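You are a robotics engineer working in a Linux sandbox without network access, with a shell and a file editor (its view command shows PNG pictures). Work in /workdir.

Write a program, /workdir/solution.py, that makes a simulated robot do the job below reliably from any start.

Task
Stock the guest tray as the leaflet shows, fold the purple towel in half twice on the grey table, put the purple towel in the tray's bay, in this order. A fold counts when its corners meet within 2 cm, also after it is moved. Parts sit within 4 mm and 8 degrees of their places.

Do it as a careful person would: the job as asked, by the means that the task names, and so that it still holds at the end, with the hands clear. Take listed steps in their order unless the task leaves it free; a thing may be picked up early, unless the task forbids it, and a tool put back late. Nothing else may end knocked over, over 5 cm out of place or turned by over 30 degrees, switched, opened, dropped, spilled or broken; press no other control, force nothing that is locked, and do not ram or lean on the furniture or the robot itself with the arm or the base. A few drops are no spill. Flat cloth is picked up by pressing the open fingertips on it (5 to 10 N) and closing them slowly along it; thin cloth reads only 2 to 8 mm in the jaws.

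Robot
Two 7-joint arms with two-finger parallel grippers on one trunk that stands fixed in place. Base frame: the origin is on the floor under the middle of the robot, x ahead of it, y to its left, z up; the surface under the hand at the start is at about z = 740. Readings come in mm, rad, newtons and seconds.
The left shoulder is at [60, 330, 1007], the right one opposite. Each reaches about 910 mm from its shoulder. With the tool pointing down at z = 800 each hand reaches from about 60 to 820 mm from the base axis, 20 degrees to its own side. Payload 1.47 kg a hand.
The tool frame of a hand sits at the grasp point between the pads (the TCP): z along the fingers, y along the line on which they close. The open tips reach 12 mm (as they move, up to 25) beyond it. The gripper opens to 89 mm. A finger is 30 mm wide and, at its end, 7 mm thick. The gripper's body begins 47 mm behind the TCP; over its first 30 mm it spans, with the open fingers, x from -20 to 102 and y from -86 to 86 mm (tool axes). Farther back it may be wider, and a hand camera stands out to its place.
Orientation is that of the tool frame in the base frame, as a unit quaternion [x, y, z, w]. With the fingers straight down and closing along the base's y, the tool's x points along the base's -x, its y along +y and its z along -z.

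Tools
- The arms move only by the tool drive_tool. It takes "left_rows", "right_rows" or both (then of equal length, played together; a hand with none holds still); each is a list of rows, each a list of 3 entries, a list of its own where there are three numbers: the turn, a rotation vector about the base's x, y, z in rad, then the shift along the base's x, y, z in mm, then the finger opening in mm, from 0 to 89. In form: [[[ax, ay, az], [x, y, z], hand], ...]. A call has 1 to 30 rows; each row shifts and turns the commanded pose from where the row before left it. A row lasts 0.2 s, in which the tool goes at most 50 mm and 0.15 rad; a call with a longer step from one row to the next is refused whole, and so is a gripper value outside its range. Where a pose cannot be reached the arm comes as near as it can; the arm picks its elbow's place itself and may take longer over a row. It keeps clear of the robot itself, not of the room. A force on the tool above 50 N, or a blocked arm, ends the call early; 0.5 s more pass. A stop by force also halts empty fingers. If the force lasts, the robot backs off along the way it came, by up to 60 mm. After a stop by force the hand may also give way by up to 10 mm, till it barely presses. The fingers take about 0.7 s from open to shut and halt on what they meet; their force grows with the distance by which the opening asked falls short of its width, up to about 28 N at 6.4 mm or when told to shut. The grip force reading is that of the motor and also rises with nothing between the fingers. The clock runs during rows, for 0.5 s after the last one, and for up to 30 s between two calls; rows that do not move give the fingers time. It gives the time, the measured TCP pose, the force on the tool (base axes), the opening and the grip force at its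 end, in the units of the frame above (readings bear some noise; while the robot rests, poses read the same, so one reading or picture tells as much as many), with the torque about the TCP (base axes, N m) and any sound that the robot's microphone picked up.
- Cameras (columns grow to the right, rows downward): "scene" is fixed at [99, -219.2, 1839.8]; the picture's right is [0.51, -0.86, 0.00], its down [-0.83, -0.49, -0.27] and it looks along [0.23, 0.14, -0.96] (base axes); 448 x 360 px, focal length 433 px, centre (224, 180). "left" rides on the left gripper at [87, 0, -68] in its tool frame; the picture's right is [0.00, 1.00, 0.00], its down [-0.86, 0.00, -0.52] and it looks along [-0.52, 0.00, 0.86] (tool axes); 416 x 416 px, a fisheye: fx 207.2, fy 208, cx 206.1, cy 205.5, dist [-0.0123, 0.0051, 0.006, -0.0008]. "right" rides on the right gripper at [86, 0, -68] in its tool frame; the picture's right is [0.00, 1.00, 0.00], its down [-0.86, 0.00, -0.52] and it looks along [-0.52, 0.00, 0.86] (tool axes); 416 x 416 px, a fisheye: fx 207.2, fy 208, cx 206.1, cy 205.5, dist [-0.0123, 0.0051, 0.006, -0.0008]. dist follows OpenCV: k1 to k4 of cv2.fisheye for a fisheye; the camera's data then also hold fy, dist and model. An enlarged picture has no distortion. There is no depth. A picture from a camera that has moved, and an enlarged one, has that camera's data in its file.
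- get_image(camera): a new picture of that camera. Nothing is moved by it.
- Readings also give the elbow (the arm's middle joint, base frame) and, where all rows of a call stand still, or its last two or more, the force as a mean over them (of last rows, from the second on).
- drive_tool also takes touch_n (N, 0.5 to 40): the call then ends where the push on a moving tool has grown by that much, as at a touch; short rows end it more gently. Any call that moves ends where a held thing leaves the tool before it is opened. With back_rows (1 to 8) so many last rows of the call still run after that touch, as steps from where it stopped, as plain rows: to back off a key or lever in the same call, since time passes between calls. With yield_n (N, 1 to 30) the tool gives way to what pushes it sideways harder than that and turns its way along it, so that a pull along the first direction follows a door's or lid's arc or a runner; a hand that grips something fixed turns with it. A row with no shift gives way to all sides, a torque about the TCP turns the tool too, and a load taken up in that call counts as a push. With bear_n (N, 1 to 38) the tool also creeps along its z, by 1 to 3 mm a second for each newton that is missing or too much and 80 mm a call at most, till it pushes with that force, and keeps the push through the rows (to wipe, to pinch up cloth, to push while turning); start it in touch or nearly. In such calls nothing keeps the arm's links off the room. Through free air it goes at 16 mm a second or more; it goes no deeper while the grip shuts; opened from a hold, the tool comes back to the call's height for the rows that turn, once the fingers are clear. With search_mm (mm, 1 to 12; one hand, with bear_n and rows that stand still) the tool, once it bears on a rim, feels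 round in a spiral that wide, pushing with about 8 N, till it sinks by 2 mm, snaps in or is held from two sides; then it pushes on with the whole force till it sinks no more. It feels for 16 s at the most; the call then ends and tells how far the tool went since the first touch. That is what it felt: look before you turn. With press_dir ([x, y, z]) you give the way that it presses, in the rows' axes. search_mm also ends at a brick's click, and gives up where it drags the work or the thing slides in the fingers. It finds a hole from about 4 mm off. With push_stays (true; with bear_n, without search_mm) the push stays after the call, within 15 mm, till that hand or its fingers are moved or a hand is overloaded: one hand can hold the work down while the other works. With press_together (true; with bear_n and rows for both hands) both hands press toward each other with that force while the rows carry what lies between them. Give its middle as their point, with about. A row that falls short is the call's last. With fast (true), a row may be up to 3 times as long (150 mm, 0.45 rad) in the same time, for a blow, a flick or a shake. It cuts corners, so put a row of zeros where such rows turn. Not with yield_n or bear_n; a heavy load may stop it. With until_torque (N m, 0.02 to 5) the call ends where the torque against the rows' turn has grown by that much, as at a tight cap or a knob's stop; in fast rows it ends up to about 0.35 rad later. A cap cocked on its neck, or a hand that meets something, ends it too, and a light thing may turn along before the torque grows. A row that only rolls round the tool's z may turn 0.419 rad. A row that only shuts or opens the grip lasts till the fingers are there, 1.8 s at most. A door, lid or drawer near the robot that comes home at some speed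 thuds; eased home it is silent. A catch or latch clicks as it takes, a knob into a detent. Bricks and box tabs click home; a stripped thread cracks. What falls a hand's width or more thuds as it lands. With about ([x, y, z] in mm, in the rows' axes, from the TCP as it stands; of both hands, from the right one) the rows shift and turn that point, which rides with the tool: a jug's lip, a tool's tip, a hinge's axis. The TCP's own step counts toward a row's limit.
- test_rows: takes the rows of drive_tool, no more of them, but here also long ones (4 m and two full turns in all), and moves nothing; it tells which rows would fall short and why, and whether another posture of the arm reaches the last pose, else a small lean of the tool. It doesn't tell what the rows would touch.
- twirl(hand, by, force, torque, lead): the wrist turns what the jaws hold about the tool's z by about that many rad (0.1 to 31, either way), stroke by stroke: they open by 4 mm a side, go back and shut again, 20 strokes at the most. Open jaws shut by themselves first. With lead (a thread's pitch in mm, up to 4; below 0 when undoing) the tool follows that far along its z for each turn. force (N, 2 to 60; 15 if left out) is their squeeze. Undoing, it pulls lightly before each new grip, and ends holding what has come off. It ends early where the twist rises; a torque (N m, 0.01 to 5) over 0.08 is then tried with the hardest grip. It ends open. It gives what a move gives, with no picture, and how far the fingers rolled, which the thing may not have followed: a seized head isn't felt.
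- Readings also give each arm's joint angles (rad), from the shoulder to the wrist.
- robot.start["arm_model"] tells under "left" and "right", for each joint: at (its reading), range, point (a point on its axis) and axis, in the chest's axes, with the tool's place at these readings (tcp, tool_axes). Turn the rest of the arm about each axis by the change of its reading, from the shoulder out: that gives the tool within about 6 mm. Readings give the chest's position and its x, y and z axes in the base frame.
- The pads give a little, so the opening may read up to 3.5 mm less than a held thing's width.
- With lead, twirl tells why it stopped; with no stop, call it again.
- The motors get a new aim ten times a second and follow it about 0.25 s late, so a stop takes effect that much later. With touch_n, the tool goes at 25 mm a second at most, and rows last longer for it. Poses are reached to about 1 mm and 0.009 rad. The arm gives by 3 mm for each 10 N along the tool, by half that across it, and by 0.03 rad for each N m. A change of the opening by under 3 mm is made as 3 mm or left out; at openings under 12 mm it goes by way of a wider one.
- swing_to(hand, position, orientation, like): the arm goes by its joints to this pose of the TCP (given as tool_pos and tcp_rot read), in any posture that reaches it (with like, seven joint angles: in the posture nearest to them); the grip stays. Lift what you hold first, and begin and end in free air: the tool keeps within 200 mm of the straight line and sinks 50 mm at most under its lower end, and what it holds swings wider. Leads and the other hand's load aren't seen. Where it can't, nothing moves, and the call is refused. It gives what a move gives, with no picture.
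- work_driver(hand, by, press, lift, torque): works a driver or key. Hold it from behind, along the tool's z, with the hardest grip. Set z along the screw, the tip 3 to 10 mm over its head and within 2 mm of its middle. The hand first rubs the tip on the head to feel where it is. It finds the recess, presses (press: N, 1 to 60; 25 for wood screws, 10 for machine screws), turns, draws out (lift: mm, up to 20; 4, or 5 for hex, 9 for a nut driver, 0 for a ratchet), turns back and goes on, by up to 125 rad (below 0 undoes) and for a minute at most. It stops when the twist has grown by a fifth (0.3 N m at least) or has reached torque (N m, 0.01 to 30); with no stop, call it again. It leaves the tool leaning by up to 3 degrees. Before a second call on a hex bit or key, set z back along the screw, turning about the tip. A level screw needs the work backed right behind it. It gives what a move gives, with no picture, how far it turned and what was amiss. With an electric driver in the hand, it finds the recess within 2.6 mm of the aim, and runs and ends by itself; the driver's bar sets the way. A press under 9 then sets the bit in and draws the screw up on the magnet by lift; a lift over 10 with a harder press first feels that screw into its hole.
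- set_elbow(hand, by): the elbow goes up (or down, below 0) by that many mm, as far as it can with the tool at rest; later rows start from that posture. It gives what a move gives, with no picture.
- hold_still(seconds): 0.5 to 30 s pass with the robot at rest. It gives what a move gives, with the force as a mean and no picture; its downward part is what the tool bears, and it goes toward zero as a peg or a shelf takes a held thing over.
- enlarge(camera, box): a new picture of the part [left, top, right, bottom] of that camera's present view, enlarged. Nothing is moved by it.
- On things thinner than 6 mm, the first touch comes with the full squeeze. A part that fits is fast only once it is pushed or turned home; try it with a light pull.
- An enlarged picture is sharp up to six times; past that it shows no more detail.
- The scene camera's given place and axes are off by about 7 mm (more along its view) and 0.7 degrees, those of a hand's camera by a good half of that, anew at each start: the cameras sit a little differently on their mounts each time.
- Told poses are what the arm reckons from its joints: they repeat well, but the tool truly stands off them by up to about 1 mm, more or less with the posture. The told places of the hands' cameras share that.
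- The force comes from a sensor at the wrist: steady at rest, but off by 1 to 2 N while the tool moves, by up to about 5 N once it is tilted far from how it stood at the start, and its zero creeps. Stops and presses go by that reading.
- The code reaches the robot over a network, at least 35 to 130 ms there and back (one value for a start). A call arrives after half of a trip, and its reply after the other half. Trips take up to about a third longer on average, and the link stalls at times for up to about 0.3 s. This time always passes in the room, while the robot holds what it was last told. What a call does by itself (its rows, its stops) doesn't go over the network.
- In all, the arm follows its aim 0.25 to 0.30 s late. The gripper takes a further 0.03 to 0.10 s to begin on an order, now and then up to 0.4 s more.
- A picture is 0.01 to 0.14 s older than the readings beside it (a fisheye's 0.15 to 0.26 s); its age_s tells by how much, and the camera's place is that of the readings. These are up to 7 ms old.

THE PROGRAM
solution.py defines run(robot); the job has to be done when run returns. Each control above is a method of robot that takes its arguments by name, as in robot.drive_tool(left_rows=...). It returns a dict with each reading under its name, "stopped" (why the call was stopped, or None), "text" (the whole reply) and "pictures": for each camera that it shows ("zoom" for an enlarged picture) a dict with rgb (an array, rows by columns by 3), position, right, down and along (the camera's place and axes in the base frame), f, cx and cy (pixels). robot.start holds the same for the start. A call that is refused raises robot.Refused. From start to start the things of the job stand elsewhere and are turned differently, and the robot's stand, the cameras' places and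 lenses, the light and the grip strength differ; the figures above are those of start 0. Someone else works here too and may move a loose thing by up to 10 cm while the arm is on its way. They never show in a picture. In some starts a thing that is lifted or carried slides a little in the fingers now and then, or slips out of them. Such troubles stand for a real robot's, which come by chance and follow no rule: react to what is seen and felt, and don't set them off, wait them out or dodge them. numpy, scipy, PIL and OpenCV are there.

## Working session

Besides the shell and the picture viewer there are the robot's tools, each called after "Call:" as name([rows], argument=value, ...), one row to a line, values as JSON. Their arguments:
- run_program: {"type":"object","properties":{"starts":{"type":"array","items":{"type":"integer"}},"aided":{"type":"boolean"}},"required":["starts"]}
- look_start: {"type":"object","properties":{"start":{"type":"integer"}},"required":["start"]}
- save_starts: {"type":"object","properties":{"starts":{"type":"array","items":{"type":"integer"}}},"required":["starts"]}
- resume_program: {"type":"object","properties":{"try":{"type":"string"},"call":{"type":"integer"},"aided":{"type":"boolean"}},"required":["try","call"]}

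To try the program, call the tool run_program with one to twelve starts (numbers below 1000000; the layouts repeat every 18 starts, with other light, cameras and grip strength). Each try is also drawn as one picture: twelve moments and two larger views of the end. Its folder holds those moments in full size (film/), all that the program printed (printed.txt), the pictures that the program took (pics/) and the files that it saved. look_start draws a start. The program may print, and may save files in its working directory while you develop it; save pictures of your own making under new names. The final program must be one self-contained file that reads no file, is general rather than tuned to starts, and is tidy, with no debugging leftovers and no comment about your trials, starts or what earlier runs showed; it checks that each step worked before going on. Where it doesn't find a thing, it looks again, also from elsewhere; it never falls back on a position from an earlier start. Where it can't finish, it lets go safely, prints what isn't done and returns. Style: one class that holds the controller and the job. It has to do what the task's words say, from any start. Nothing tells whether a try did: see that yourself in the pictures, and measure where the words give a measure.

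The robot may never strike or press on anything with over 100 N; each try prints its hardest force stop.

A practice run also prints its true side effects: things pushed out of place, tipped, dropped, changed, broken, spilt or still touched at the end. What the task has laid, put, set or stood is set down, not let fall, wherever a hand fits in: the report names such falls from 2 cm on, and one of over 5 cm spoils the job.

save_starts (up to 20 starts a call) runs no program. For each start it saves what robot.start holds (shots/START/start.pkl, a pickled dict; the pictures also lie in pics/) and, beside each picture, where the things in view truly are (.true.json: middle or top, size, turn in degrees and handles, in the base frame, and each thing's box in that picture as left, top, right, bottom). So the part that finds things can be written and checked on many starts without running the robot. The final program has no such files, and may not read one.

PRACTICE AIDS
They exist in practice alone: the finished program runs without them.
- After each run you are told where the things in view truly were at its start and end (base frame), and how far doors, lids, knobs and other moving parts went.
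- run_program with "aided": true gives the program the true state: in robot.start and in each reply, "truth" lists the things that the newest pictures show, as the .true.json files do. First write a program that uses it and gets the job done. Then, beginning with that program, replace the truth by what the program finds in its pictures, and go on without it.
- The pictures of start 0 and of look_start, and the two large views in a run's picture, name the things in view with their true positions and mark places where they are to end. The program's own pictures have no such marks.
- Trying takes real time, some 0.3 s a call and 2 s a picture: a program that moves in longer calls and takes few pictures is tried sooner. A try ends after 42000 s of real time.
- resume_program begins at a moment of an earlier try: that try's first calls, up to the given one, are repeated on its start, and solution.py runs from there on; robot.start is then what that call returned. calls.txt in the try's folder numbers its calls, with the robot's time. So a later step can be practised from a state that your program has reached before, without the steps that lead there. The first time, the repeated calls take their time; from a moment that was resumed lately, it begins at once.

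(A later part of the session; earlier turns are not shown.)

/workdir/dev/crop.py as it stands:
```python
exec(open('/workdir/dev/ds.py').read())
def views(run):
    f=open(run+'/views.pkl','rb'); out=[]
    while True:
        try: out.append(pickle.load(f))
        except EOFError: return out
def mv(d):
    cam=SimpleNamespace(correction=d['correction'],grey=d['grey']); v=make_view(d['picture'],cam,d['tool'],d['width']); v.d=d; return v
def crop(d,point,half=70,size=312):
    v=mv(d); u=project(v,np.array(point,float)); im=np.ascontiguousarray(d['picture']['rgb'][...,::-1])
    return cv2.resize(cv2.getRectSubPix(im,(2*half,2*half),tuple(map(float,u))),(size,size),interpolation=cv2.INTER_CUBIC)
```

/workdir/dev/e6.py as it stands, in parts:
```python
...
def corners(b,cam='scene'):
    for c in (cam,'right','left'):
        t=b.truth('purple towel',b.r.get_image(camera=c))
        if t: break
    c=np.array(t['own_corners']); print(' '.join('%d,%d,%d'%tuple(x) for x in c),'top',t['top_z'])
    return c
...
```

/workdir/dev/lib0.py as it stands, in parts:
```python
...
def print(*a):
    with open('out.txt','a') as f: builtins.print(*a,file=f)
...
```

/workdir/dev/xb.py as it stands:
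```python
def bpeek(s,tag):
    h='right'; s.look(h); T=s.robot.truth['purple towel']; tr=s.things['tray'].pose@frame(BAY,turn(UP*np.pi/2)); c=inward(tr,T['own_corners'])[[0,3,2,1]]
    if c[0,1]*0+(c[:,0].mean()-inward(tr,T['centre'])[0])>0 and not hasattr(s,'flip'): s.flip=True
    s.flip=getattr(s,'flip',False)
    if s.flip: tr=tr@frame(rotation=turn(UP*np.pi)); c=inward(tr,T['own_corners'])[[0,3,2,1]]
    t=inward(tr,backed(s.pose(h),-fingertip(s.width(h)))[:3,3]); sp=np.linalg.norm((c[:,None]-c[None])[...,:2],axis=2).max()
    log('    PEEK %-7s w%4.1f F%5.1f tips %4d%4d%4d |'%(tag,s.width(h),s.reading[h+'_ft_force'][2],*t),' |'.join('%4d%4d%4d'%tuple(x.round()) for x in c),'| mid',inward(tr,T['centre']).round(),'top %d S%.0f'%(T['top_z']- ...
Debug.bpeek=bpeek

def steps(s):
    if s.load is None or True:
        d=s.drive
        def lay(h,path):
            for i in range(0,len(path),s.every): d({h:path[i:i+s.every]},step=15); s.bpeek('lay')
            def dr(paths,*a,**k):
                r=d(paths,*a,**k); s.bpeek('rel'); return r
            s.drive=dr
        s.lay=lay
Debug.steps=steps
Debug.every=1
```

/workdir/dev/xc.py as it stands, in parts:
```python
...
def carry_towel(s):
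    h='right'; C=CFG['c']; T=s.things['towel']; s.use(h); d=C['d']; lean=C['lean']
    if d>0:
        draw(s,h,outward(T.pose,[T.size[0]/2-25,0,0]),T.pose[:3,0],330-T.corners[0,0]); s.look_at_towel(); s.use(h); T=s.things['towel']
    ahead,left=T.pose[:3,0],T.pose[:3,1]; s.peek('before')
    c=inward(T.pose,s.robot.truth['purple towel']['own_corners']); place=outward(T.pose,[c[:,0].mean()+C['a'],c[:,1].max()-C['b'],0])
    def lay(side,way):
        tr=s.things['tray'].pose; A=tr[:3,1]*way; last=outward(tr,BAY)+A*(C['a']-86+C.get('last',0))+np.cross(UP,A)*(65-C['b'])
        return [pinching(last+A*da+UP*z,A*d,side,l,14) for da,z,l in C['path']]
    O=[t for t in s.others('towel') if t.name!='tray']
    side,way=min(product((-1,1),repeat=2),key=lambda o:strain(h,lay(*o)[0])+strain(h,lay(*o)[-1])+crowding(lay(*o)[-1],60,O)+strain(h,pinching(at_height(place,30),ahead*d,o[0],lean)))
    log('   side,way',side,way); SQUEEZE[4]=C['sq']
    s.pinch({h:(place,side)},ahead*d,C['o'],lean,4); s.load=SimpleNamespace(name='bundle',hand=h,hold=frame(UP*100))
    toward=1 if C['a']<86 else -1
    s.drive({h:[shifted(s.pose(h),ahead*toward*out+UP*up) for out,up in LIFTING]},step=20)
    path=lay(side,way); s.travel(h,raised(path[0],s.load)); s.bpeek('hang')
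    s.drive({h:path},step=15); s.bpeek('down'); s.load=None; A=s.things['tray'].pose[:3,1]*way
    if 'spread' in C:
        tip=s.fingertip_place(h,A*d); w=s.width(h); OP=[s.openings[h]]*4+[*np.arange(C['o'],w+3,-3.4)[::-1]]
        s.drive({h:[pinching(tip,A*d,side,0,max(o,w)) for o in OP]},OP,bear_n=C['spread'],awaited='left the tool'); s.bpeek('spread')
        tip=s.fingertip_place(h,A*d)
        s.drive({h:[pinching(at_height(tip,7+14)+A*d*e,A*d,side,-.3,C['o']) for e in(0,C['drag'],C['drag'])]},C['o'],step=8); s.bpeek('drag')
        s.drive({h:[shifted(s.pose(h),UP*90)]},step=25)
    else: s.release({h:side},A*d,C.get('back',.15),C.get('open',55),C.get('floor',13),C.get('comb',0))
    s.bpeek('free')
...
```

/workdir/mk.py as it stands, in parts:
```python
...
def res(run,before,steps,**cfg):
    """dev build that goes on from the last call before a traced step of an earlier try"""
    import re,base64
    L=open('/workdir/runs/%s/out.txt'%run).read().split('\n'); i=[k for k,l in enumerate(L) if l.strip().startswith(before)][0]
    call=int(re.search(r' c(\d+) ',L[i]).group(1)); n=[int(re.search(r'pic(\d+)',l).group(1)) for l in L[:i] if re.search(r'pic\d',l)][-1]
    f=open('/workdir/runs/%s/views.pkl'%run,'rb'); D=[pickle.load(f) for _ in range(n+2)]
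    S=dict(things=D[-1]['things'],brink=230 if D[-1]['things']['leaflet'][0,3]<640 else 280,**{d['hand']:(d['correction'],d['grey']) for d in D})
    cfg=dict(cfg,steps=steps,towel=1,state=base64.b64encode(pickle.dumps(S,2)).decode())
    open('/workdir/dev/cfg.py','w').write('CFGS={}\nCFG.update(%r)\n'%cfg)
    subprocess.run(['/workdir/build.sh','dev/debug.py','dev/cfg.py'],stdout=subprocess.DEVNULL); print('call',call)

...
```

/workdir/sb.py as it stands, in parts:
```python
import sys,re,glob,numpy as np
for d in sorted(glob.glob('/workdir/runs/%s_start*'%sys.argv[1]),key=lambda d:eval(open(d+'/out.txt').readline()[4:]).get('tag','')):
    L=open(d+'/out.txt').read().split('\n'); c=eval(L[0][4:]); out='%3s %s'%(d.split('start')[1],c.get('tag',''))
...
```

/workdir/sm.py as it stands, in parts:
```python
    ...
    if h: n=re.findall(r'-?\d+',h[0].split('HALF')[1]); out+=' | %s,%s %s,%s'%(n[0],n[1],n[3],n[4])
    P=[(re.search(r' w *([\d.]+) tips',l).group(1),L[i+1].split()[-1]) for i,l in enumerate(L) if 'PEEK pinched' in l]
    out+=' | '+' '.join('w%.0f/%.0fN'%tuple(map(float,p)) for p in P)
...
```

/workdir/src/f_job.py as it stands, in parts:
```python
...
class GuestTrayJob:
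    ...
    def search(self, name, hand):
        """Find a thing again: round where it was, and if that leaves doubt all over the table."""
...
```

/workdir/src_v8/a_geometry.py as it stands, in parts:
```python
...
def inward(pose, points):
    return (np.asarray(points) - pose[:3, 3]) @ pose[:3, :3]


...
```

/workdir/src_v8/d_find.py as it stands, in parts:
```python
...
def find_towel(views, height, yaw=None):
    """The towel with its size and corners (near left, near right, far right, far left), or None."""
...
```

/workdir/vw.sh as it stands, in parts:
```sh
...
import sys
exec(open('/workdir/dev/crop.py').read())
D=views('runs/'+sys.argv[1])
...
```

```bash
cd /workdir; for d in runs/053_*; do echo -n "${d#runs/053_start}: "; grep stretch $d/out.txt | awk '{printf "%s ",$2}'; echo -n "| "; done; echo; cat > dev/t28.py <<'E'
import sys,re,glob,pickle,numpy as np
exec(open('/workdir/dev/crop.py').read())
rows=[]
for r in sys.argv[1:]:
  for d in sorted(glob.glob('/workdir/runs/%s_start*'%r)):
    L=open(d+'/out.txt').read().split('\n')
    h=[l for l in L if 'HALF' in l and ' pic' in l][-1]; n=int(re.search(r'pic(\d+)',h).group(1)); D=views(d)
    if D[n]['truth']['purple towel']['top_z']>762: continue
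    V=[mv(D[n-1]),mv(D[n])]; T=find_towel(V,9)
    for k in(0,1):
        sd=find_towel([V[k]],9)
        if sd and np.linalg.norm(sd.corners[k]-T.corners[k])<18: T.corners[k]=sd.corners[k]
    c=inward(T.pose,D[n]['truth']['purple towel']['own_corners']); e=inward(T.pose,T.corners)
    F=[l for l in L if l.startswith('FOLDED')][0]; f=np.array(re.findall(r'-?\d+',F.split('top')[0]),int).reshape(4,3)
    p=[i for i,l in enumerate(L) if 'PEEK pinched' in l and i<L.index(F)][-1]; P=np.array(re.findall(r'-?\d+',L[p].split('tips')[1].split('mid')[0]),int).reshape(5,3)
    H=[re.findall(r'[\d.]+',l) for l in L[p:L.index(F)] if 'hold' in l][0]
    rows.append([e[0,1]-c[0,1],e[1,1]-c[1,1],e[0,0]-c[0,0],e[1,0]-c[1,0],f[1,1],f[2,1],f[3,1],f[1,0],f[2,0],f[3,0],P[1,1]-c[0,1],P[0,1]-c[1,1],P[3,2],float(H[0]),float(L[p+1].split()[-1])])
R=np.array(rows); np.set_printoptions(precision=2,suppress=True,linewidth=200)
names='eLb eRb eLa eRa c3b c2b c1b c3a c2a c1a slide reach c2z w F'.split()
print(len(R),' '.join('%s %.1f±%.1f'%(n,R[:,i].mean(),R[:,i].std()) for i,n in enumerate(names)))
for t in(5,6,9): print(names[t],' '.join('%s %.2f'%(n,np.corrcoef(R[:,t],R[:,i])[0,1]) for i,n in enumerate(names)))
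E
python3 dev/t28.py 041 046 053
```

```text
0: 64 1 73 | 1: 73 0 0 | 10: 97 0 27 | 11: 64 4 7 | 12: 94 1 14 | 13: 64 4 26 | 14: 95 4 155 | 17: 68 0 22 | 2: 64 0 12 | 3: 60 0 14 | 35: 87 0 28 | 8: 64 0 4 | 
35 eLb 9.3±2.3 eRb 0.6±1.0 eLa 2.7±2.7 eRa -6.5±1.7 c3b 8.5±2.2 c2b 11.2±3.0 c1b 2.1±3.6 c3a 1.6±2.0 c2a 1.8±3.0 c1a 5.9±3.4 slide -2.0±0.9 reach 46.8±1.3 c2z 30.3±3.6 w 13.2±1.3 F 4.8±2.3
c2b eLb 0.38 eRb 0.24 eLa 0.16 eRa 0.15 c3b 0.09 c2b 1.00 c1b 0.57 c3a 0.24 c2a 0.45 c1a 0.23 slide -0.14 reach 0.27 c2z -0.00 w -0.51 F 0.44
c1b eLb 0.71 eRb 0.02 eLa 0.54 eRa -0.03 c3b 0.71 c2b 0.57 c1b 1.00 c3a 0.72 c2a 0.46 c1a 0.64 slide -0.38 reach 0.26 c2z -0.31 w -0.45 F 0.29
c1a eLb 0.62 eRb 0.06 eLa 0.75 eRa -0.28 c3b 0.57 c2b 0.23 c1b 0.64 c3a 0.57 c2a 0.77 c1a 1.00 slide -0.48 reach -0.08 c2z -0.23 w -0.04 F -0.02
```

```bash
cd /workdir && ls && wc -l src/*.py && cat build.sh && cat mk.py
```

```text
__pycache__
b1.py
b2.py
build.sh
cv.sh
dev
exp1.py
last.sh
last1.sh
lg.sh
mk.py
mont.py
pics
runs
sb.py
shots
show.sh
sm.py
solution.py
src
src_v1
src_v2
src_v3
src_v4
src_v5
src_v6
src_v7
src_v8
start0
v
vw.sh
x1.py
  140 src/a_geometry.py
   67 src/b_models.py
  197 src/c_vision.py
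  289 src/d_find.py
  224 src/d_plan.py
   50 src/e_cloth.py
  632 src/f_job.py
 1599 total
#!/bin/bash
# build.sh [extra files]: joins the sources (and dev extras) into solution.py
cd /workdir; cat src/[a-f]_*.py "$@" > solution.py; python3 -m py_compile solution.py && wc -l solution.py
import pickle,subprocess
def mk(cfgs={},default={},extra=[]):
    D={}
    for n,c in cfgs.items():
        p=pickle.load(open('/workdir/shots/%d/start.pkl'%n,'rb'))['pictures']['scene']['position']; k=round(float(p[0]+p[1]),1); assert k not in D; D[k]=c
    open('/workdir/dev/cfg.py','w').write('CFGS=%r\nCFG.update(%r)\n'%(D,default))
    subprocess.run(['/workdir/build.sh','dev/debug.py',*extra,'dev/cfg.py']); print(list(cfgs))

def res(run,before,steps,**cfg):
    """dev build that goes on from the last call before a traced step of an earlier try"""
    import re,base64
    L=open('/workdir/runs/%s/out.txt'%run).read().split('\n'); i=[k for k,l in enumerate(L) if l.strip().startswith(before)][0]
    call=int(re.search(r' c(\d+) ',L[i]).group(1)); n=[int(re.search(r'pic(\d+)',l).group(1)) for l in L[:i] if re.search(r'pic\d',l)][-1]
    f=open('/workdir/runs/%s/views.pkl'%run,'rb'); D=[pickle.load(f) for _ in range(n+2)]
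    S=dict(things=D[-1]['things'],brink=230 if D[-1]['things']['leaflet'][0,3]<640 else 280,**{d['hand']:(d['correction'],d['grey']) for d in D})
    cfg=dict(cfg,steps=steps,towel=1,state=base64.b64encode(pickle.dumps(S,2)).decode())
    open('/workdir/dev/cfg.py','w').write('CFGS={}\nCFG.update(%r)\n'%cfg)
    subprocess.run(['/workdir/build.sh','dev/debug.py','dev/cfg.py'],stdout=subprocess.DEVNULL); print('call',call)

def xp(run,call,code,**cfg):
    """dev build that runs some code from a call of an earlier try on"""
    import base64,textwrap
    n=sum(1 for l in open('/workdir/runs/%s/calls.txt'%run) if l.split()[0].isdigit() and int(l.split()[0])<=call and l.split()[-1] in('get_image','enlarge'))
    f=open('/workdir/runs/%s/views.pkl'%run,'rb'); D=[pickle.load(f) for _ in range(n)]
    S=dict(things=D[-1]['things'],brink=230 if D[-1]['things']['leaflet'][0,3]<640 else 280,**{d['hand']:(d['correction'],d['grey']) for d in D})
    cfg=dict(cfg,steps=['xp'],towel=1,watch=1,state=base64.b64encode(pickle.dumps(S,2)).decode())
    open('/workdir/dev/cfg.py','w').write('CFGS={}\nCFG.update(%r)\ndef xp(s):\n    s.openings={h:(0.0 if s.width(h)<22 else s.width(h)) for h in HANDS}; T=s.things["towel"]; ahead,left=T.pose[:3,0],T.pose[:3,1]; h="right"\n%s\nDebug.xp=xp\n'%(cfg,textwrap.indent(textwrap.dedent(code),'    ')))
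    subprocess.run(['/workdir/build.sh','dev/debug.py','dev/xb.py','dev/cfg.py'],stdout=subprocess.DEVNULL)
```

```bash
cd /workdir && cat src/e_*.py
```

```text
# The room that the hands need between the flat towel and other things.
TOWEL_ROOM = {"board": 12, "tray": 30, "leaflet": 30}
# By the towel's number of layers: how high it may lie, and the opening that holds a ridge of it without creasing it.
THICKNESS = {1: 9, 2: 17, 4: 32}
SQUEEZE = {1: 0, 2: 14, 4: 24}
FOLD = dict(reach=50, more=6, ahead=0, drag=40)
LIFTING = ((16, 27), (34, 55), (44, 150))
CARRY = dict(reach=55, aside=10, lean=0.25, last=10, squeeze=14, back=0.15, open=60, floor=11, comb=0,
             laying=((-145, 128, 0.25), (-105, 110, 0.25), (-66, 80, 0.25), (-33, 46, 0.25), (-10, 24, 0.2), (0, 18, 0.15)))


def towel_lack(pose, things, brink):
    """How much room the flat towel lacks at a pose: for the fingers, the cameras and the bent left arm."""
    length, width, _ = 2 * SHAPES["towel"].half
    edges = outward(pose, along(rim(length, width, 4), 20)[0])
    cameras = outward(pose, ground_grid((0, 0), (length / 2 - 13, width / 2 + 87), 20, 70).reshape(-1, 3))
    reach = np.linalg.norm((outward(pose, [[43 - length / 2, width / 2 - 15, 0]]) - SHOULDERS["left"])[:, :2], axis=1)
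    lacks = [brink + 2 - edges[:, 0], 5 - gaps(cameras, things), 312 - reach]
    lacks += [TOWEL_ROOM.get(thing.name, 30) - gaps(edges, [thing]) for thing in things]
    return np.linalg.norm(np.maximum(np.concatenate(lacks), 0), 4)


def towel_spot(towel, things, brink):
    """Where the flat towel should lie to be folded, or None if it lies well enough."""
    sides = [thing for thing in things if thing.name != "leaflet"]
    spot = min((frame((brink + 6 + towel.shape.half[0], y, TABLE)) for y in range(-300, 300, 4)),
               key=lambda pose: towel_lack(pose, sides, brink) + abs((pose - towel.pose)[1, 3]) / 40)
    return spot if towel_lack(towel.pose, things, brink) > towel_lack(spot, things, brink) + 7 else None


def pinching(tip, direction, side, lean, opening=0):
    """The tool pose that has a fingertip at a point, the other finger being behind it along a direction.

    The fingers lean into that direction, and the camera stands out to its left (side 1) or right (-1).
    """
    tool = pointing_down(tip, heading(direction) + side * np.pi / 2, np.cross(direction, UP) * lean)
    return shifted(backed(tool, fingertip(opening)), -opening / 2 * (direction * np.cos(lean) + UP * np.sin(lean)))


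def at_height(point, height):
    return np.array([*point[:2], TABLE + height])


def laying(tray, side, way):
    """Tool poses that trail the hanging towel along the bay until it lies flat."""
    ahead = tray[:3, 1] * way
    last = outward(tray, BAY) + ahead * (86 - CARRY["reach"] + CARRY["last"]) + np.cross(UP, ahead) * CARRY["aside"]
    return [pinching(last + ahead * out + UP * up, -ahead, side, lean, 14) for out, up, lean in CARRY["laying"]]
```

```bash
cd /workdir && cat src/f_job.py | sed -n 1,330p
```

```text
# --------------------------------------------------------------------------------------------- job

class GuestTrayJob:
    """Controls the robot and does the job. A step that goes wrong raises RuntimeError."""

    def __init__(self, robot):
        self.robot = robot
        self.reading = dict(robot.start)
        self.openings = dict.fromkeys(HANDS, 89.0)
        self.cameras = {hand: SimpleNamespace(correction=np.eye(4), grey=None, lens=None) for hand in HANDS}
        self.things = {}
        self.seats = {}
        self.seated = set()
        self.brink = None
        self.load = None
        self.troubles = (RuntimeError, robot.Refused)

    def work(self):
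        steps = [("look over the table", self.prepare), ("stock the tray", self.stock_tray),
                 ("fold the towel", self.fold_towel), ("put the towel in the bay", self.stow_towel)]
        try:
            while steps:
                steps[0][1]()
                steps.pop(0)
        except self.troubles as trouble:
            print(f"Not done: {', '.join(name for name, _ in steps)} ({trouble}).")
        for hand in HANDS:
            try:
                self.let_go(hand)
                self.park(hand)
            except self.troubles as trouble:
                print(f"The {hand} hand is not parked ({trouble}).")

    # ------------------------------------------------------------------------------------- moving

    def pose(self, hand):
        return frame(self.reading[hand + "_tool_pos"], Rotation.from_quat(self.reading[hand + "_tcp_rot"]).as_matrix())

    def width(self, hand):
        return self.reading[hand + "_gripper_width"]

    def is_at(self, hand, pose, slack=4):
        now = self.pose(hand)
        return np.linalg.norm((now - pose)[:3, 3]) < slack and np.linalg.norm(turn_between(now, pose)) < slack / 80

    def is_tucked(self):
        """Whether the left elbow leans inward, away from the wall beside it."""
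        arm = turn(UP * bearing("left", self.pose("left")[:3, 3]))
        return (self.reading["left_elbow"] - SHOULDERS["left"]) @ arm[:, 1] < -45

    def rows(self, paths, opening=None, step=45, swing=0.14):
        """Rows that lead the tools together through their lists of poses."""
        rows, last = {hand: [] for hand in paths}, {hand: self.pose(hand) for hand in paths}
        for index, poses in enumerate(zip(*paths.values())):
            moves = [(turn_between(last[hand], pose), (pose - last[hand])[:3, 3]) for hand, pose in zip(paths, poses)]
            count = 1 + int((np.linalg.norm(moves, axis=2) / [swing, step]).max())
            for hand, pose, move in zip(paths, poses, moves):
                grip = self.openings[hand] if opening is None else opening[index] if np.ndim(opening) else opening
                rows[hand] += [[*(np.array(move) / count).tolist(), float(grip)]] * count
                last[hand] = pose
        return rows

    def drive(self, paths, opening=None, step=45, awaited="as much as was asked", **options):
        """Play paths; tells whether an awaited stop, such as a touch, ended them."""
        rows = self.rows(paths, opening, step)
        for first in range(0, len(next(iter(rows.values()))), 30):
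            chunks = {hand: each[first:first + 30] for hand, each in rows.items()}
            self.reading = self.robot.drive_tool(**{hand + "_rows": each for hand, each in chunks.items()}, **options)
            self.openings.update({hand: each[-1][2] for hand, each in chunks.items()})
            if self.reading["stopped"]:
                if awaited in self.reading["stopped"]:
                    return True
                raise RuntimeError(self.reading["stopped"])
        return False

    def set_grip(self, hand, opening):
        self.drive({hand: [self.pose(hand)] * 2}, opening)

    def swing(self, hand, pose):
        """Go to a pose in free air by the joints, into the arm's handiest posture."""
        side, tuck = (1, 0.8) if hand == "left" else (-1, 0.4)
        like = np.array([-side * bearing(hand, pose[:3, 3]) - tuck, -0.4, tuck, 2.3, 0.15, 1.2,
                         side * posture(hand, pose)[1]])
        self.reading = self.robot.swing_to(hand=hand, position=pose[:3, 3].tolist(), like=like.tolist(),
                                           orientation=Rotation.from_matrix(pose[:3, :3]).as_quat().tolist())
        if self.reading["stopped"]:
            raise RuntimeError(self.reading["stopped"])

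    def travel(self, hand, end, opening=None):
        """Go to a pose, passing over everything unless it is close by."""
        load = self.load if self.load and self.load.hand == hand else None
        if hand == "left" and not self.is_tucked():
            self.drive({hand: [shifted(raised(self.pose(hand), load), UP * 30)]}, opening)
            self.swing(hand, self.pose(hand))
        path = [end] if self.is_at(hand, end, 25) else route(hand, self.pose(hand), end, load)
        self.drive({hand: path[:-1] + [shifted(end, UP * 6), end, end]}, opening)
        if not self.is_at(hand, end):
            self.drive({hand: [raised(self.pose(hand), load)]})
            self.swing(hand, shifted(raised(end, load), UP * 50))
            self.drive({hand: [end, end]})
        if not self.is_at(hand, end):
            raise RuntimeError(f"the {hand} arm falls short")

    def station(self, x, y, angle, z):
        """A pose above the table, with room left between the arm and the wall."""
        limit = self.things["walls"].pose[1, 3] - 130 if "walls" in self.things else 300
        return pointing_down((x, min(y, limit), z), np.radians(angle))

    def park(self, hand):
        pose = self.station(*PARKING[hand], 1040)
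        if not self.is_at(hand, pose, 30):
            self.travel(hand, pose, 89)

    def use(self, hand):
        """Get the other hand out of this one's way."""
        self.park(HANDS[hand == "left"])

    def let_go(self, hand):
        """Set down what a hand still holds, open it and lift it clear."""
        if self.openings[hand] < self.width(hand) - 2:
            pose = self.pose(hand)
            self.drive({hand: [shifted(pose, UP * min(0, TABLE + 27 - pose[2, 3]))]}, step=3, touch_n=3)
            self.set_grip(hand, min(89, self.width(hand) + 12))
        if self.load and self.load.hand == hand:
            name, below, self.load = self.load.name, self.pose(hand) @ self.load.hold, None
            if name in PARTS:
                self.things[name].pose = levelled(name, below, self.others(name))
        self.drive({hand: [raised(self.pose(hand))]}, step=25)

    def can_do(self, plan, poses):
        """Whether the arm reaches some poses in turn and keeps off the leaflet, the walls and the other hand."""
        path, last = [], self.pose(plan.hand)
        for pose in poses:
            path, last = path + route(plan.hand, last, pose, plan), pose
        points = np.concatenate([np.r_[outward(pose, gripper_points(50)), forearm_points(pose)] for pose in path])
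        rows = self.rows({plan.hand: path}, step=999, swing=9)[plan.hand]
        other = self.pose(HANDS[plan.hand == "left"])
        return (gaps(points, [self.things["leaflet"], self.things["walls"]]).min() > 0
                and np.linalg.norm((points - other[:3, 3])[:, :2], axis=1).min() > 70
                and "every row is in reach" in self.robot.test_rows(**{plan.hand + "_rows": rows})["text"])

    # ------------------------------------------------------------------------------------ looking

    def look(self, hand, thing=None, margin=15):
        """A wide view from a hand, or one enlarged round a thing."""
        camera, tool = self.cameras[hand], self.pose(hand)
        if thing is None:
            reply = self.robot.get_image(camera=hand)
        else:
            pixels = project(SimpleNamespace(**{**vars(camera.lens), "tool": tool}),
                             outward(thing.pose, box_corners(thing.shape.half + [margin, margin, 0])))
            half = np.clip(np.ptp(pixels, axis=0).max() / 2, 36, 150)
            middle = np.clip((pixels.min(0) + pixels.max(0)) / 2, half, len(camera.lens.room) - half)
            reply = self.robot.enlarge(camera=hand, box=[int(edge) for edge in (*(middle - half), *(middle + half))])
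        view = make_view(next(iter(reply["pictures"].values())), camera, tool, self.width(hand))
        camera.lens = camera.lens or view
        if self.load and self.load.name == "bundle":
            view.room *= cv2.dilate(colour_map(view, "towel"), np.ones((9, 9))) < 0.5
        return view

    def others(self, name):
        return [thing for thing in self.things.values() if thing.name != name]

    def note(self, thing):
        """Take note of where a thing is; what sits in the tray goes with it, or is struck off if it has left."""
        if thing.name == "tray" and self.seated:
            move = thing.pose @ inverse(self.things["tray"].pose)
            for name in self.seated:
                self.things[name].pose = move @ self.things[name].pose
        if thing.name in self.seated and (misfit(thing.name, thing.pose, self.seat(thing.name)) > PLAY[thing.name]).any():
            self.seated.remove(thing.name)
        self.things[thing.name] = thing

    def survey(self):
        """Wide views of the whole table, by hand."""
        views = {hand: [] for hand in HANDS}
        for hand in HANDS:
            self.travel(hand, self.station(*SURVEY[hand][0], 935), 89)
        for stations in zip(*SURVEY.values()):
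            ends = [self.station(*station, 935) for station in stations]
            self.drive({hand: glide(hand, self.pose(hand), end, 3) + [end] for hand, end in zip(HANDS, ends)}, 89)
            for hand in HANDS:
                views[hand].append(self.look(hand))
        return views

    def look_around(self, hand, place, close=()):
        """Wide views of a place from three sides, and enlarged ones of some things."""
        offset = place[:2] - SHOULDERS[hand][:2]
        x, y = SHOULDERS[hand][:2] + unit(offset) * np.clip(np.linalg.norm(offset), 300, 600)
        views = []
        for swivel in np.array([80, 0, -80]) * (1 if posture(hand, self.pose(hand))[1] > 0 else -1):
            pose = self.station(min(x, 500), y, np.degrees(heading(offset)) + swivel, 950)
            self.travel(hand, raised(pose, self.load), None if self.load else 89)
            views += [self.look(hand, thing) for thing in (None, *close)]
        return views

    def search(self, name, hand):
        """Find a thing again: round where it was, and if that leaves doubt all over the table."""
        pose, others = self.things[name].pose, self.others(name)
        hints = [pose, self.seat(name)] if name in self.seats else [pose]
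        self.use(hand)
        thing = find(name, self.look_around(hand, pose[:3, 3]), (pose[:2, 3], 170), others, hints)
        if thing.rating < PLAIN and not self.load:
            thing = best_of([thing, find(name, sum(self.survey().values(), []), TABLE_ZONE, others, hints)])
        if thing.rating < SURE:
            raise RuntimeError(f"the {name} is not to be seen")
        self.note(thing)

    def prepare(self):
        """Bring the arms into a handy posture, true the cameras and find everything."""
        self.swing("right", pointing_down((400, -380, 1000), 0))
        self.swing("left", pointing_down((400, 290, 1000), -np.pi / 2))
        self.note(find_walls([self.look("left")]))
        views = self.survey()
        for hand in HANDS:
            calibrate_on_fingers(views[hand])
        everywhere = views["left"] + views["right"]
        self.note(find_walls(views["left"]))
        for name in ("tray", *ROUND, "soap", "dish", "rack", "board"):
            hand, zone = ("right", TRAY_ZONE) if name == "tray" else ("left", PARTS_ZONE)
            thing = find(name, views[hand], zone, self.others(name))
            if thing.rating < SURE:
                thing = best_of([thing, find(name, everywhere, TABLE_ZONE, self.others(name))])
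            self.note(thing)
            if thing.rating < SURE:
                self.search(name, hand)
            if name == "tray":
                self.note(find_leaflet(everywhere, self.things["tray"]))
        for hand, names in (("right", ["tray"]), ("left", [*ROUND, "soap", "rack"])):
            fit([self.things[name] for name in names], views[hand], list(self.things.values()), (2, 1.5, 1),
                LEVEL_DOUBT if hand == "right" else FREE_DOUBT, camera=self.cameras[hand])
        self.brink = find_brink(everywhere)
        self.seats = find_seats(self.things["tray"], views["right"])
        self.note(find_towel(everywhere, 6) or make_thing("towel", frame([*TABLE_ZONE[0], TABLE])))
        for name in PARTS:
            thing = refit_resting(name, self.things[name].pose, views["left"], self.others(name))
            if thing.rating > SURE:
                self.note(thing)

    # ----------------------------------------------------------------------------------- stocking

    def stock_tray(self):
        for _ in range(3):
            for name in PARTS:
                self.stock(name)
            self.inspect()
            if self.seated == set(PARTS):
                return
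        raise RuntimeError(f"out of place: {', '.join(set(PARTS) - self.seated)}")

    def stock(self, name):
        """Bring a part into its seat, by way of a free spot where the right hand can't do it at once."""
        last, hand = "it does not sit right", "right"
        for _ in range(10):
            if name in self.seated:
                return
            moving = name
            try:
                plan = self.plan(name, True) or self.plan_room(name)
                hand, moving = plan.hand, plan.name
                if self.pick(plan):
                    if not (plan.direct and self.put(True)):
                        self.put(False)
                    self.check(hand, moving)
            except self.troubles as trouble:
                last = trouble
                self.let_go(hand)
                self.search(moving, hand)
        if name not in self.seated:
            raise RuntimeError(f"the {name} is not in its place: {last}")

    def inspect(self):
        """Look at the stocked tray from three sides, strike off what has left its seat and give the views."""
        self.use("right")
        views = self.look_around("right", self.things["tray"].pose[:3, 3], [self.things["soap"]])
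        tray = refit("tray", self.things["tray"].pose, views, self.others("tray"))
        if tray.rating > SURE:
            self.note(tray)
        for name in ("soap", *ROUND):
            thing = refit_expected(name, self.seat(name), views, self.others(name), [np.eye(4)])
            if thing.rating < SURE or (misfit(name, thing.pose, self.seat(name)) > 1.4 * PLAY[name]).any():
                self.search(name, "right")
        return views

    def seat(self, name):
        return self.things["tray"].pose @ self.seats[name]

    def plan(self, name, to_seat, shunned=()):
        """The best way to take a part and to set it down in its seat or at a free spot, or None."""
        others, shunned = self.others(name), [*shunned, (self.things[name].pose, 50)]
        takes = [take for hand in HANDS for take in takings(hand, self.things[name], others)[:10]]
        plans = [plan for take in takes if to_seat and take.hand == "right"
                 for plan in placings(take, self.seat(name), others, True)[:2]]
        for spot in free_spots(name, others, shunned) or [None]:
            if spot is not None:
                plans += [plan for take in takes for plan in placings(take, spot, others, False)[:1]]
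            for plan in sorted(plans, key=lambda plan: plan.cost)[:20]:
                self.use(plan.hand)
                if self.can_do(plan, [plan.take, plan.put]):
                    plan.shunned = shunned
                    return plan
            plans = []
        return None

    def plan_room(self, name):
        """A plan to move away a loose part that keeps the hands from another."""
        thing = self.things[name]
        apart = {other: np.linalg.norm((self.things[other].pose - thing.pose)[:2, 3])
                 for other in set(PARTS) - self.seated - {name}}
        for other in sorted(apart, key=apart.get):
            plan = apart[other] < 140 and self.plan(other, False, [(thing.pose, 150)])
            if plan:
                return plan
        raise RuntimeError("no way to take it")

    def pick(self, plan):
        """Take a part after a close look; tells whether it still lay as the plan supposed."""
        hand, name = plan.hand, plan.name
        self.travel(hand, shifted(backed(plan.take, 20), UP * 40), plan.width + plan.slack)
        before = self.things[name]
        thing = refit_resting(name, before.pose, [self.look(hand, before)], self.others(name))
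        if thing.rating < SURE:
            raise RuntimeError(f"the {name} is gone")
        self.note(thing)
        take = nearest_turn(name, thing.pose, before.pose) @ inverse(plan.hold)
        if (misfit(name, thing.pose, before.pose) > (6, 6, 0.14)).any():
            return False
        self.drive({hand: [shifted(backed(take, 20), UP * 20)]})
```

```bash
cd /workdir && cat src/f_job.py | sed -n 330,640p
```

```text
        self.drive({hand: [shifted(backed(take, 20), UP * 20)]})
        if self.drive({hand: [backed(take, 20), take]}, step=4, touch_n=5) and not self.is_at(hand, take):
            raise RuntimeError(f"the fingers met something at the {name}")
        self.set_grip(hand, plan.width - 10)
        if abs(self.width(hand) - plan.width + 1) > 4:
            raise RuntimeError(f"the {name} is not between the fingers")
        self.load, self.seated = plan, self.seated - {name}
        self.drive({hand: [shifted(self.pose(hand), UP * 25)]}, step=12)
        return True

    def measure_load(self, with_tray):
        """See how the held part sits in the fingers and, from the same place, where the tray is."""
        load, tool = self.load, self.pose(self.load.hand)
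        guess = make_thing(load.name, tool @ load.hold)
        views = [self.look(load.hand, guess, 25)]
        slides = [tool @ frame(UP * down, turn([0, pitch, 0])) @ inverse(tool)
                  for down, pitch in ((0, 0), (7, 0), (3, 0.2), (3, -0.2))]
        thing = refit_expected(load.name, guess.pose, views, self.others(load.name), slides,
                               doubt=(5, 0.6, 5, 0.02, 0.2, 0.02), axes=tool[:3, :3])
        if thing.rating < SURE:
            raise RuntimeError(f"the {load.name} does not show in the hand")
        self.note(thing)
        load.hold = inverse(tool) @ thing.pose
        if with_tray:
            self.measure_tray(load.hand, "deck", views)

    def measure_tray(self, hand, outline, views):
        """See from here where the tray is; if that is in doubt, look from elsewhere too."""
        here, views = self.pose(hand), views + [self.look(hand)]
        seen = refit(outline, self.things["tray"].pose, views, self.others("tray"))
        if seen.rating < 0.5:
            self.search("tray", hand)
            self.travel(hand, here)
            seen = refit(outline, self.things["tray"].pose, views, self.others("tray"))
        if seen.rating > SURE:
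            self.note(SimpleNamespace(**{**vars(self.things["tray"]), "pose": seen.pose, "rating": seen.rating}))

    def put(self, direct):
        """Lower the held part into its seat, or else at a free spot; tells whether it went down."""
        load, name, hand = self.load, self.load.name, self.load.hand
        entry = 18 if direct and name in ("rack", *ROUND) else 6
        for _ in range(6):
            load.take, others = self.pose(hand), self.others(name)
            places = [self.seat(name)] if direct else free_spots(name, others, load.shunned)
            plan = next((plan for place in places for plan in placings(load, place, others, direct)[:6]
                         if self.can_do(plan, [plan.put])), None)
            if not plan:
                break
            self.travel(hand, shifted(plan.put, UP * (entry + 14)))
            self.measure_load(direct)
            goal = nearest_turn(name, self.seat(name) if direct else plan.goal, self.things[name].pose)
            sideways, _, angle = misfit(name, self.things[name].pose, goal)
            if sideways < 5 and angle < 0.12 and self.lower(goal, entry, direct):
                return True
        if not direct:
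            raise RuntimeError(f"no room to set the {name} down")
        return False

    def lower(self, goal, entry, direct):
        """Line the held part up over a goal, lower it until it touches and let go if it is down."""
        load, hand = self.load, self.load.hand
        put = goal @ inverse(load.hold)
        tips = outward(put, gripper_points(round(load.width)))[:, 2].min()
        drop = max(0, TABLE + TIP_FLOOR.get(load.name, 0) * direct - tips)
        above = shifted(put, UP * (entry + 5))
        for _ in range(2):
            if not self.is_at(hand, above, 0.8):
                self.drive({hand: [above, above]}, step=10)
        below = shifted(put, UP * (drop or -2 - 4 * (not direct)))
        limit = put[2, 3] + drop + (3 if direct and load.name == "dish" else 7)
        self.drive({hand: [below]}, step=1.5, touch_n=3.5)
        if direct and load.name in ("dish", *ROUND):
            if self.pose(hand)[2, 3] > limit:
                self.drive({hand: [shifted(below, -UP * 2)]}, step=1, touch_n=9)
            if self.pose(hand)[2, 3] > limit:
                self.feel(hand)
        if self.pose(hand)[2, 3] > limit:
            self.drive({hand: [above]}, step=10)
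            return False
        self.set_grip(hand, load.width + load.slack / 2)
        self.load, self.things[load.name].pose = None, goal
        self.seated |= {load.name} if direct else set()
        self.drive({hand: [backed(self.pose(hand), 20), shifted(backed(self.pose(hand), 20), UP * 40)]}, step=15)
        return True

    def feel(self, hand):
        """Feel round for the hole on whose rim the held part bears."""
        self.reading = self.robot.drive_tool(**{hand + "_rows": self.rows({hand: [self.pose(hand)] * 2})[hand]},
                                             bear_n=8, search_mm=3, press_dir=[0, 0, -1])

    def check(self, hand, name):
        """Look at a part that was set down, and at the tray if it is to sit there."""
        self.set_grip(hand, 89)
        views = [self.look(hand, self.things[name], 25)]
        if name in self.seated:
            self.measure_tray(hand, "deck", views)
        pose = self.things[name].pose
        tilts = [pose @ frame(UP * 4, turn(lean)) @ inverse(pose)
                 for lean in ([0, 0, 0], [0.2, 0, 0], [-0.2, 0, 0], [0, 0.15, 0], [0, -0.15, 0])]
        thing = refit_expected(name, pose, views, self.others(name), tilts)
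        if thing.rating < SURE:
            raise RuntimeError(f"the {name} is not where it was set down")
        self.note(thing)

    # -------------------------------------------------------------------------------------- towel

    def look_at_towel(self):
        """Find the towel from both sides, and tell how many times it is folded."""
        for _ in range(3):
            pose = self.things["towel"].pose
            x, y = np.clip(pose[:2, 3], (340, -250), (500, 200))
            for hand, side in sorted(zip(HANDS, (1, -1)), key=lambda pair: pair[1] * (self.pose(pair[0])[1, 3] - y)):
                self.travel(hand, self.station(x, y + 105 * side, 90 * side, 935), 89)
            views = [self.look(hand) for hand in HANDS]
            towel = find_towel(views, 5) or find_towel(sum(self.survey().values(), []), 5)
            if not towel:
                raise RuntimeError("the towel is not to be seen")
            shares = towel.size / (2 * SHAPES["towel"].half[:2])
            folds = int((shares < 0.75).sum())
            towel = find_towel(views, 5 + 4 * folds) or towel
            for near, view in enumerate(views):
                side = find_towel([view], 5 + 4 * folds)
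                if side and np.linalg.norm(side.corners[near] - towel.corners[near]) < 18:
                    towel.corners[near] = side.corners[near]
            self.note(towel)
            if np.linalg.norm((towel.pose - pose)[:2, 3]) < 40:
                break
        return folds

    def fold_towel(self):
        last = "it does not lie right"
        for attempt in range(8):
            try:
                folds = self.look_at_towel()
                if folds == 2:
                    return
                if folds == 1:
                    self.fold_left()
                elif attempt > 2 or not self.arrange_towel():
                    self.fold_near()
            except self.troubles as trouble:
                last = trouble
                for hand in HANDS:
                    self.let_go(hand)
        raise RuntimeError(f"the towel is not folded: {last}")

    def arrange_towel(self):
        """Slide the flat towel to where there is room to fold it; tells whether that was needed."""
        towel, others = self.things["towel"], self.others("towel")
        spot = towel_spot(towel, others, self.brink)
        if spot is None:
            return False
        way = inward(towel.pose, spot[:3, 3])[:2]
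        lead = way / max(15, np.abs(way).max()) * (towel.size / 2 - 60)
        point, move = outward(towel.pose, [*lead, 9 + fingertip(50)]), spot @ inverse(towel.pose)
        options = [(hand, pointing_down(point, yaw)) for hand in HANDS for yaw in np.arange(4) * np.pi / 2]
        hand, start = min(options, key=lambda option: sum(
            strain(option[0], pose) + crowding(pose, 50, others) for pose in (option[1], move @ option[1])))
        self.use(hand)
        self.travel(hand, start, 50)
        self.drive({hand: [start] * 4 + [move @ start] * 2}, step=8, bear_n=4)
        self.drive({hand: [shifted(self.pose(hand), UP * 40)]}, step=20)
        towel.pose = spot
        return True

    def fingertip_place(self, hand, direction):
        """Where the fingertip is that is foremost along a direction."""
        pose, width = self.pose(hand), self.width(hand)
        return outward(pose, [0, np.sign(pose[:3, 1] @ direction) * width / 2, fingertip(width)])

    def pinch(self, grips, direction, opening, lean, layers):
        """Press on the towel with one finger, and sweep a ridge up against it with the other, along a direction.

        grips gives for each hand the first finger's place and its camera's side.
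        """
        height, least = max(THICKNESS[layers], 6 + opening * np.sin(lean)), max(SQUEEZE[layers], 8)
        openings = [opening] * 7 + [*np.arange(least + 3.4, opening - 3, 3.4)[::-1], least, least]
        paths = {hand: [pinching(at_height(place, height), direction, side, lean, each) for each in openings]
                 for hand, (place, side) in grips.items()}
        for hand, path in paths.items():
            self.travel(hand, shifted(path[0], UP * 50), opening)
        self.drive({hand: path[:2] for hand, path in paths.items()}, step=20)
        views = [self.look(hand) for hand in grips]
        if towel_misfit(self.things["towel"], views, THICKNESS[layers] + 5) > 40 + 60 * len(views):
            raise RuntimeError("the towel has moved")
        self.drive(paths, openings[:-2] + [SQUEEZE[layers]] * 2, bear_n=7)
        for hand in grips:
            while self.openings[hand] and self.reading[hand + "_grip_force"] < 1.2 * layers:
                self.set_grip(hand, self.openings[hand] - 3.5 if self.openings[hand] > 16 else 0)
        self.check_hold(grips, layers)

    def check_hold(self, hands, layers):
        if min(self.width(hand) for hand in hands) < 2.2 * layers:
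            raise RuntimeError("the towel is not between the fingers")

    def release(self, sides, direction, lean, opening, floor, comb=28):
        """Open the jaws back from their foremost fingers, above a floor, and comb the held edge over with those."""
        paths = {}
        openings = np.arange(opening, max(self.width(hand) for hand in sides) + 3, -5.5)[::-1]
        for hand, side in sides.items():
            tip = self.fingertip_place(hand, direction)
            paths[hand] = [pinching([*tip[:2], max(tip[2], TABLE + floor + (each + 7) * np.sin(lean))],
                                    direction, side, lean, each) for each in openings]
        if self.drive(paths, openings, awaited="left the tool"):
            self.drive({hand: path[-1:] * 3 for hand, path in paths.items()}, opening, step=15)
        self.drive({hand: [shifted(path[-1], UP * up - direction * comb) for up in (2, 90)]
                    for hand, path in paths.items()}, step=20)

    def turn_over(self, ends, direction, leans, rise):
        """Lead the pinched edge in an arc to where each hand's end and camera's side are given."""
        paths = {}
        for hand, (end, side) in ends.items():
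            start = backed(self.pose(hand), -fingertip(0))[:3, 3]
            paths[hand] = [pinching(start + (end - start) * (1 - np.cos(angle)) / 2 + UP * rise * np.sin(angle),
                                    direction, side, np.interp(angle, (0, np.pi), leans))
                           for angle in np.linspace(0, np.pi, 11)[1:]]
        # The last stretch is a call of its own, so that the elbows can make way for it.
        for stretch in (slice(8), slice(8, None)):
            self.drive({hand: path[stretch] for hand, path in paths.items()}, step=30)

    def fold_near(self):
        """Lay the far edge on the near one, with both hands."""
        towel = self.things["towel"]
        near_left, near_right, far_right, far_left = towel.corners
        ahead, left = towel.pose[:3, 0], towel.pose[:3, 1]
        self.pinch({"left": (far_left - 25 * left - 35 * ahead, -1),
                    "right": (far_right + 25 * left - 35 * ahead, 1)}, -ahead, 45, 0, 1)
        self.turn_over({"left": (at_height(near_left - 15 * left + 43 * ahead, 17), -1),
                        "right": (at_height(near_right + 35 * left + 43 * ahead, 17), 1)}, -ahead, (0, -0.1), 95)
        self.check_hold(HANDS, 1)
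        self.release({"left": 1, "right": -1}, ahead, 0.1, 47, 7)
        towel.pose = shifted(towel.pose, -ahead * towel.size[0] / 4)

    def fold_left(self):
        """Lay the right edge on the left one, then draw the towel by its spine, which settles the crease."""
        towel, hand = self.things["towel"], "right"
        near_left, near_right = towel.corners[:2]
        left = unit(near_left - near_right)
        ahead, middle = np.cross(left, UP), (near_left + near_right) / 2
        self.use(hand)
        self.pinch({hand: (near_right + 75 * ahead + FOLD["reach"] * left, -1)}, left, FOLD["reach"] + 10, 0.1, 2)
        end = near_left + (75 + FOLD["ahead"]) * ahead - (FOLD["reach"] - FOLD["more"]) * left
        self.turn_over({hand: (at_height(end, 30), -1)}, left, (0.1, -0.3), 70)
        self.check_hold([hand], 2)
        self.release({hand: 1}, -left, 0.3, 68, 14)
        self.settle(hand, middle + 86 * ahead + 20 * left, left)
        towel.pose = shifted(towel.pose, left * (62 - FOLD["drag"]))

    def settle(self, hand, place, left):
        start = pinching(at_height(place, 17), left, -1, 0)
        end = shifted(start, -left * FOLD["drag"])
        self.drive({hand: [shifted(start, UP * 50)] * 2}, 0)
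        self.drive({hand: [start, start, end, end, shifted(end, UP * 50)]}, step=8)

    def stow_towel(self):
        last = "it does not lie in the bay"
        for _ in range(3):
            try:
                self.carry_towel()
            except self.troubles as trouble:
                last = trouble
                self.let_go("right")
            towel = find_towel(self.inspect(), 22)
            off = np.abs(inward(self.things["tray"].pose, towel.pose[:3, 3]) - BAY)[:2] if towel else np.inf
            if np.all(off < (45, 55)):
                self.note(towel)
                return self.stock_tray() if self.seated != set(PARTS) else None
            if np.all(off < 110):
                break
            self.fold_towel()
        raise RuntimeError(f"the towel is not stowed: {last}")

    def carry_towel(self):
        """Scoop up the folded towel by its closed end, and trail it into the bay."""
        towel, tray, hand = self.things["towel"], self.things["tray"].pose, "right"
        ahead, place = towel.pose[:3, 0], outward(towel.pose, [towel.size[0] / 2 - CARRY["reach"], CARRY["aside"], 0])
        side, way = min(product((-1, 1), repeat=2), key=lambda option: self.laying_strain(hand, *option) + strain(
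            hand, pinching(at_height(place, 30), -ahead, option[0], CARRY["lean"])))
        self.use(hand)
        SQUEEZE[4] = CARRY["squeeze"]
        self.pinch({hand: (place, side)}, -ahead, CARRY["reach"] + 17, CARRY["lean"], 4)
        self.load = SimpleNamespace(name="bundle", hand=hand, hold=frame(UP * 100))
        self.drive({hand: [shifted(self.pose(hand), UP * up - ahead * out) for out, up in LIFTING]}, step=20)
        self.travel(hand, raised(laying(tray, side, way)[3], self.load))
        self.check_hold([hand], 4)
        self.measure_tray(hand, "tray", [])
        tray = self.things["tray"].pose
        self.travel(hand, raised(laying(tray, side, way)[0], self.load))
        self.lay(hand, laying(tray, side, way))
        self.load = None
        self.release({hand: side}, -way * tray[:3, 1], CARRY["back"], CARRY["open"], CARRY["floor"], CARRY["comb"])

    def lay(self, hand, path):
        self.drive({hand: path}, step=15)

    def laying_strain(self, hand, side, way):
        path = laying(self.things["tray"].pose, side, way)
        others = [thing for thing in self.others("towel") if thing.name != "tray"]
        return strain(hand, path[0]) + strain(hand, path[-1]) + crowding(path[-1], 60, others)


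def run(robot):
    GuestTrayJob(robot).work()
```

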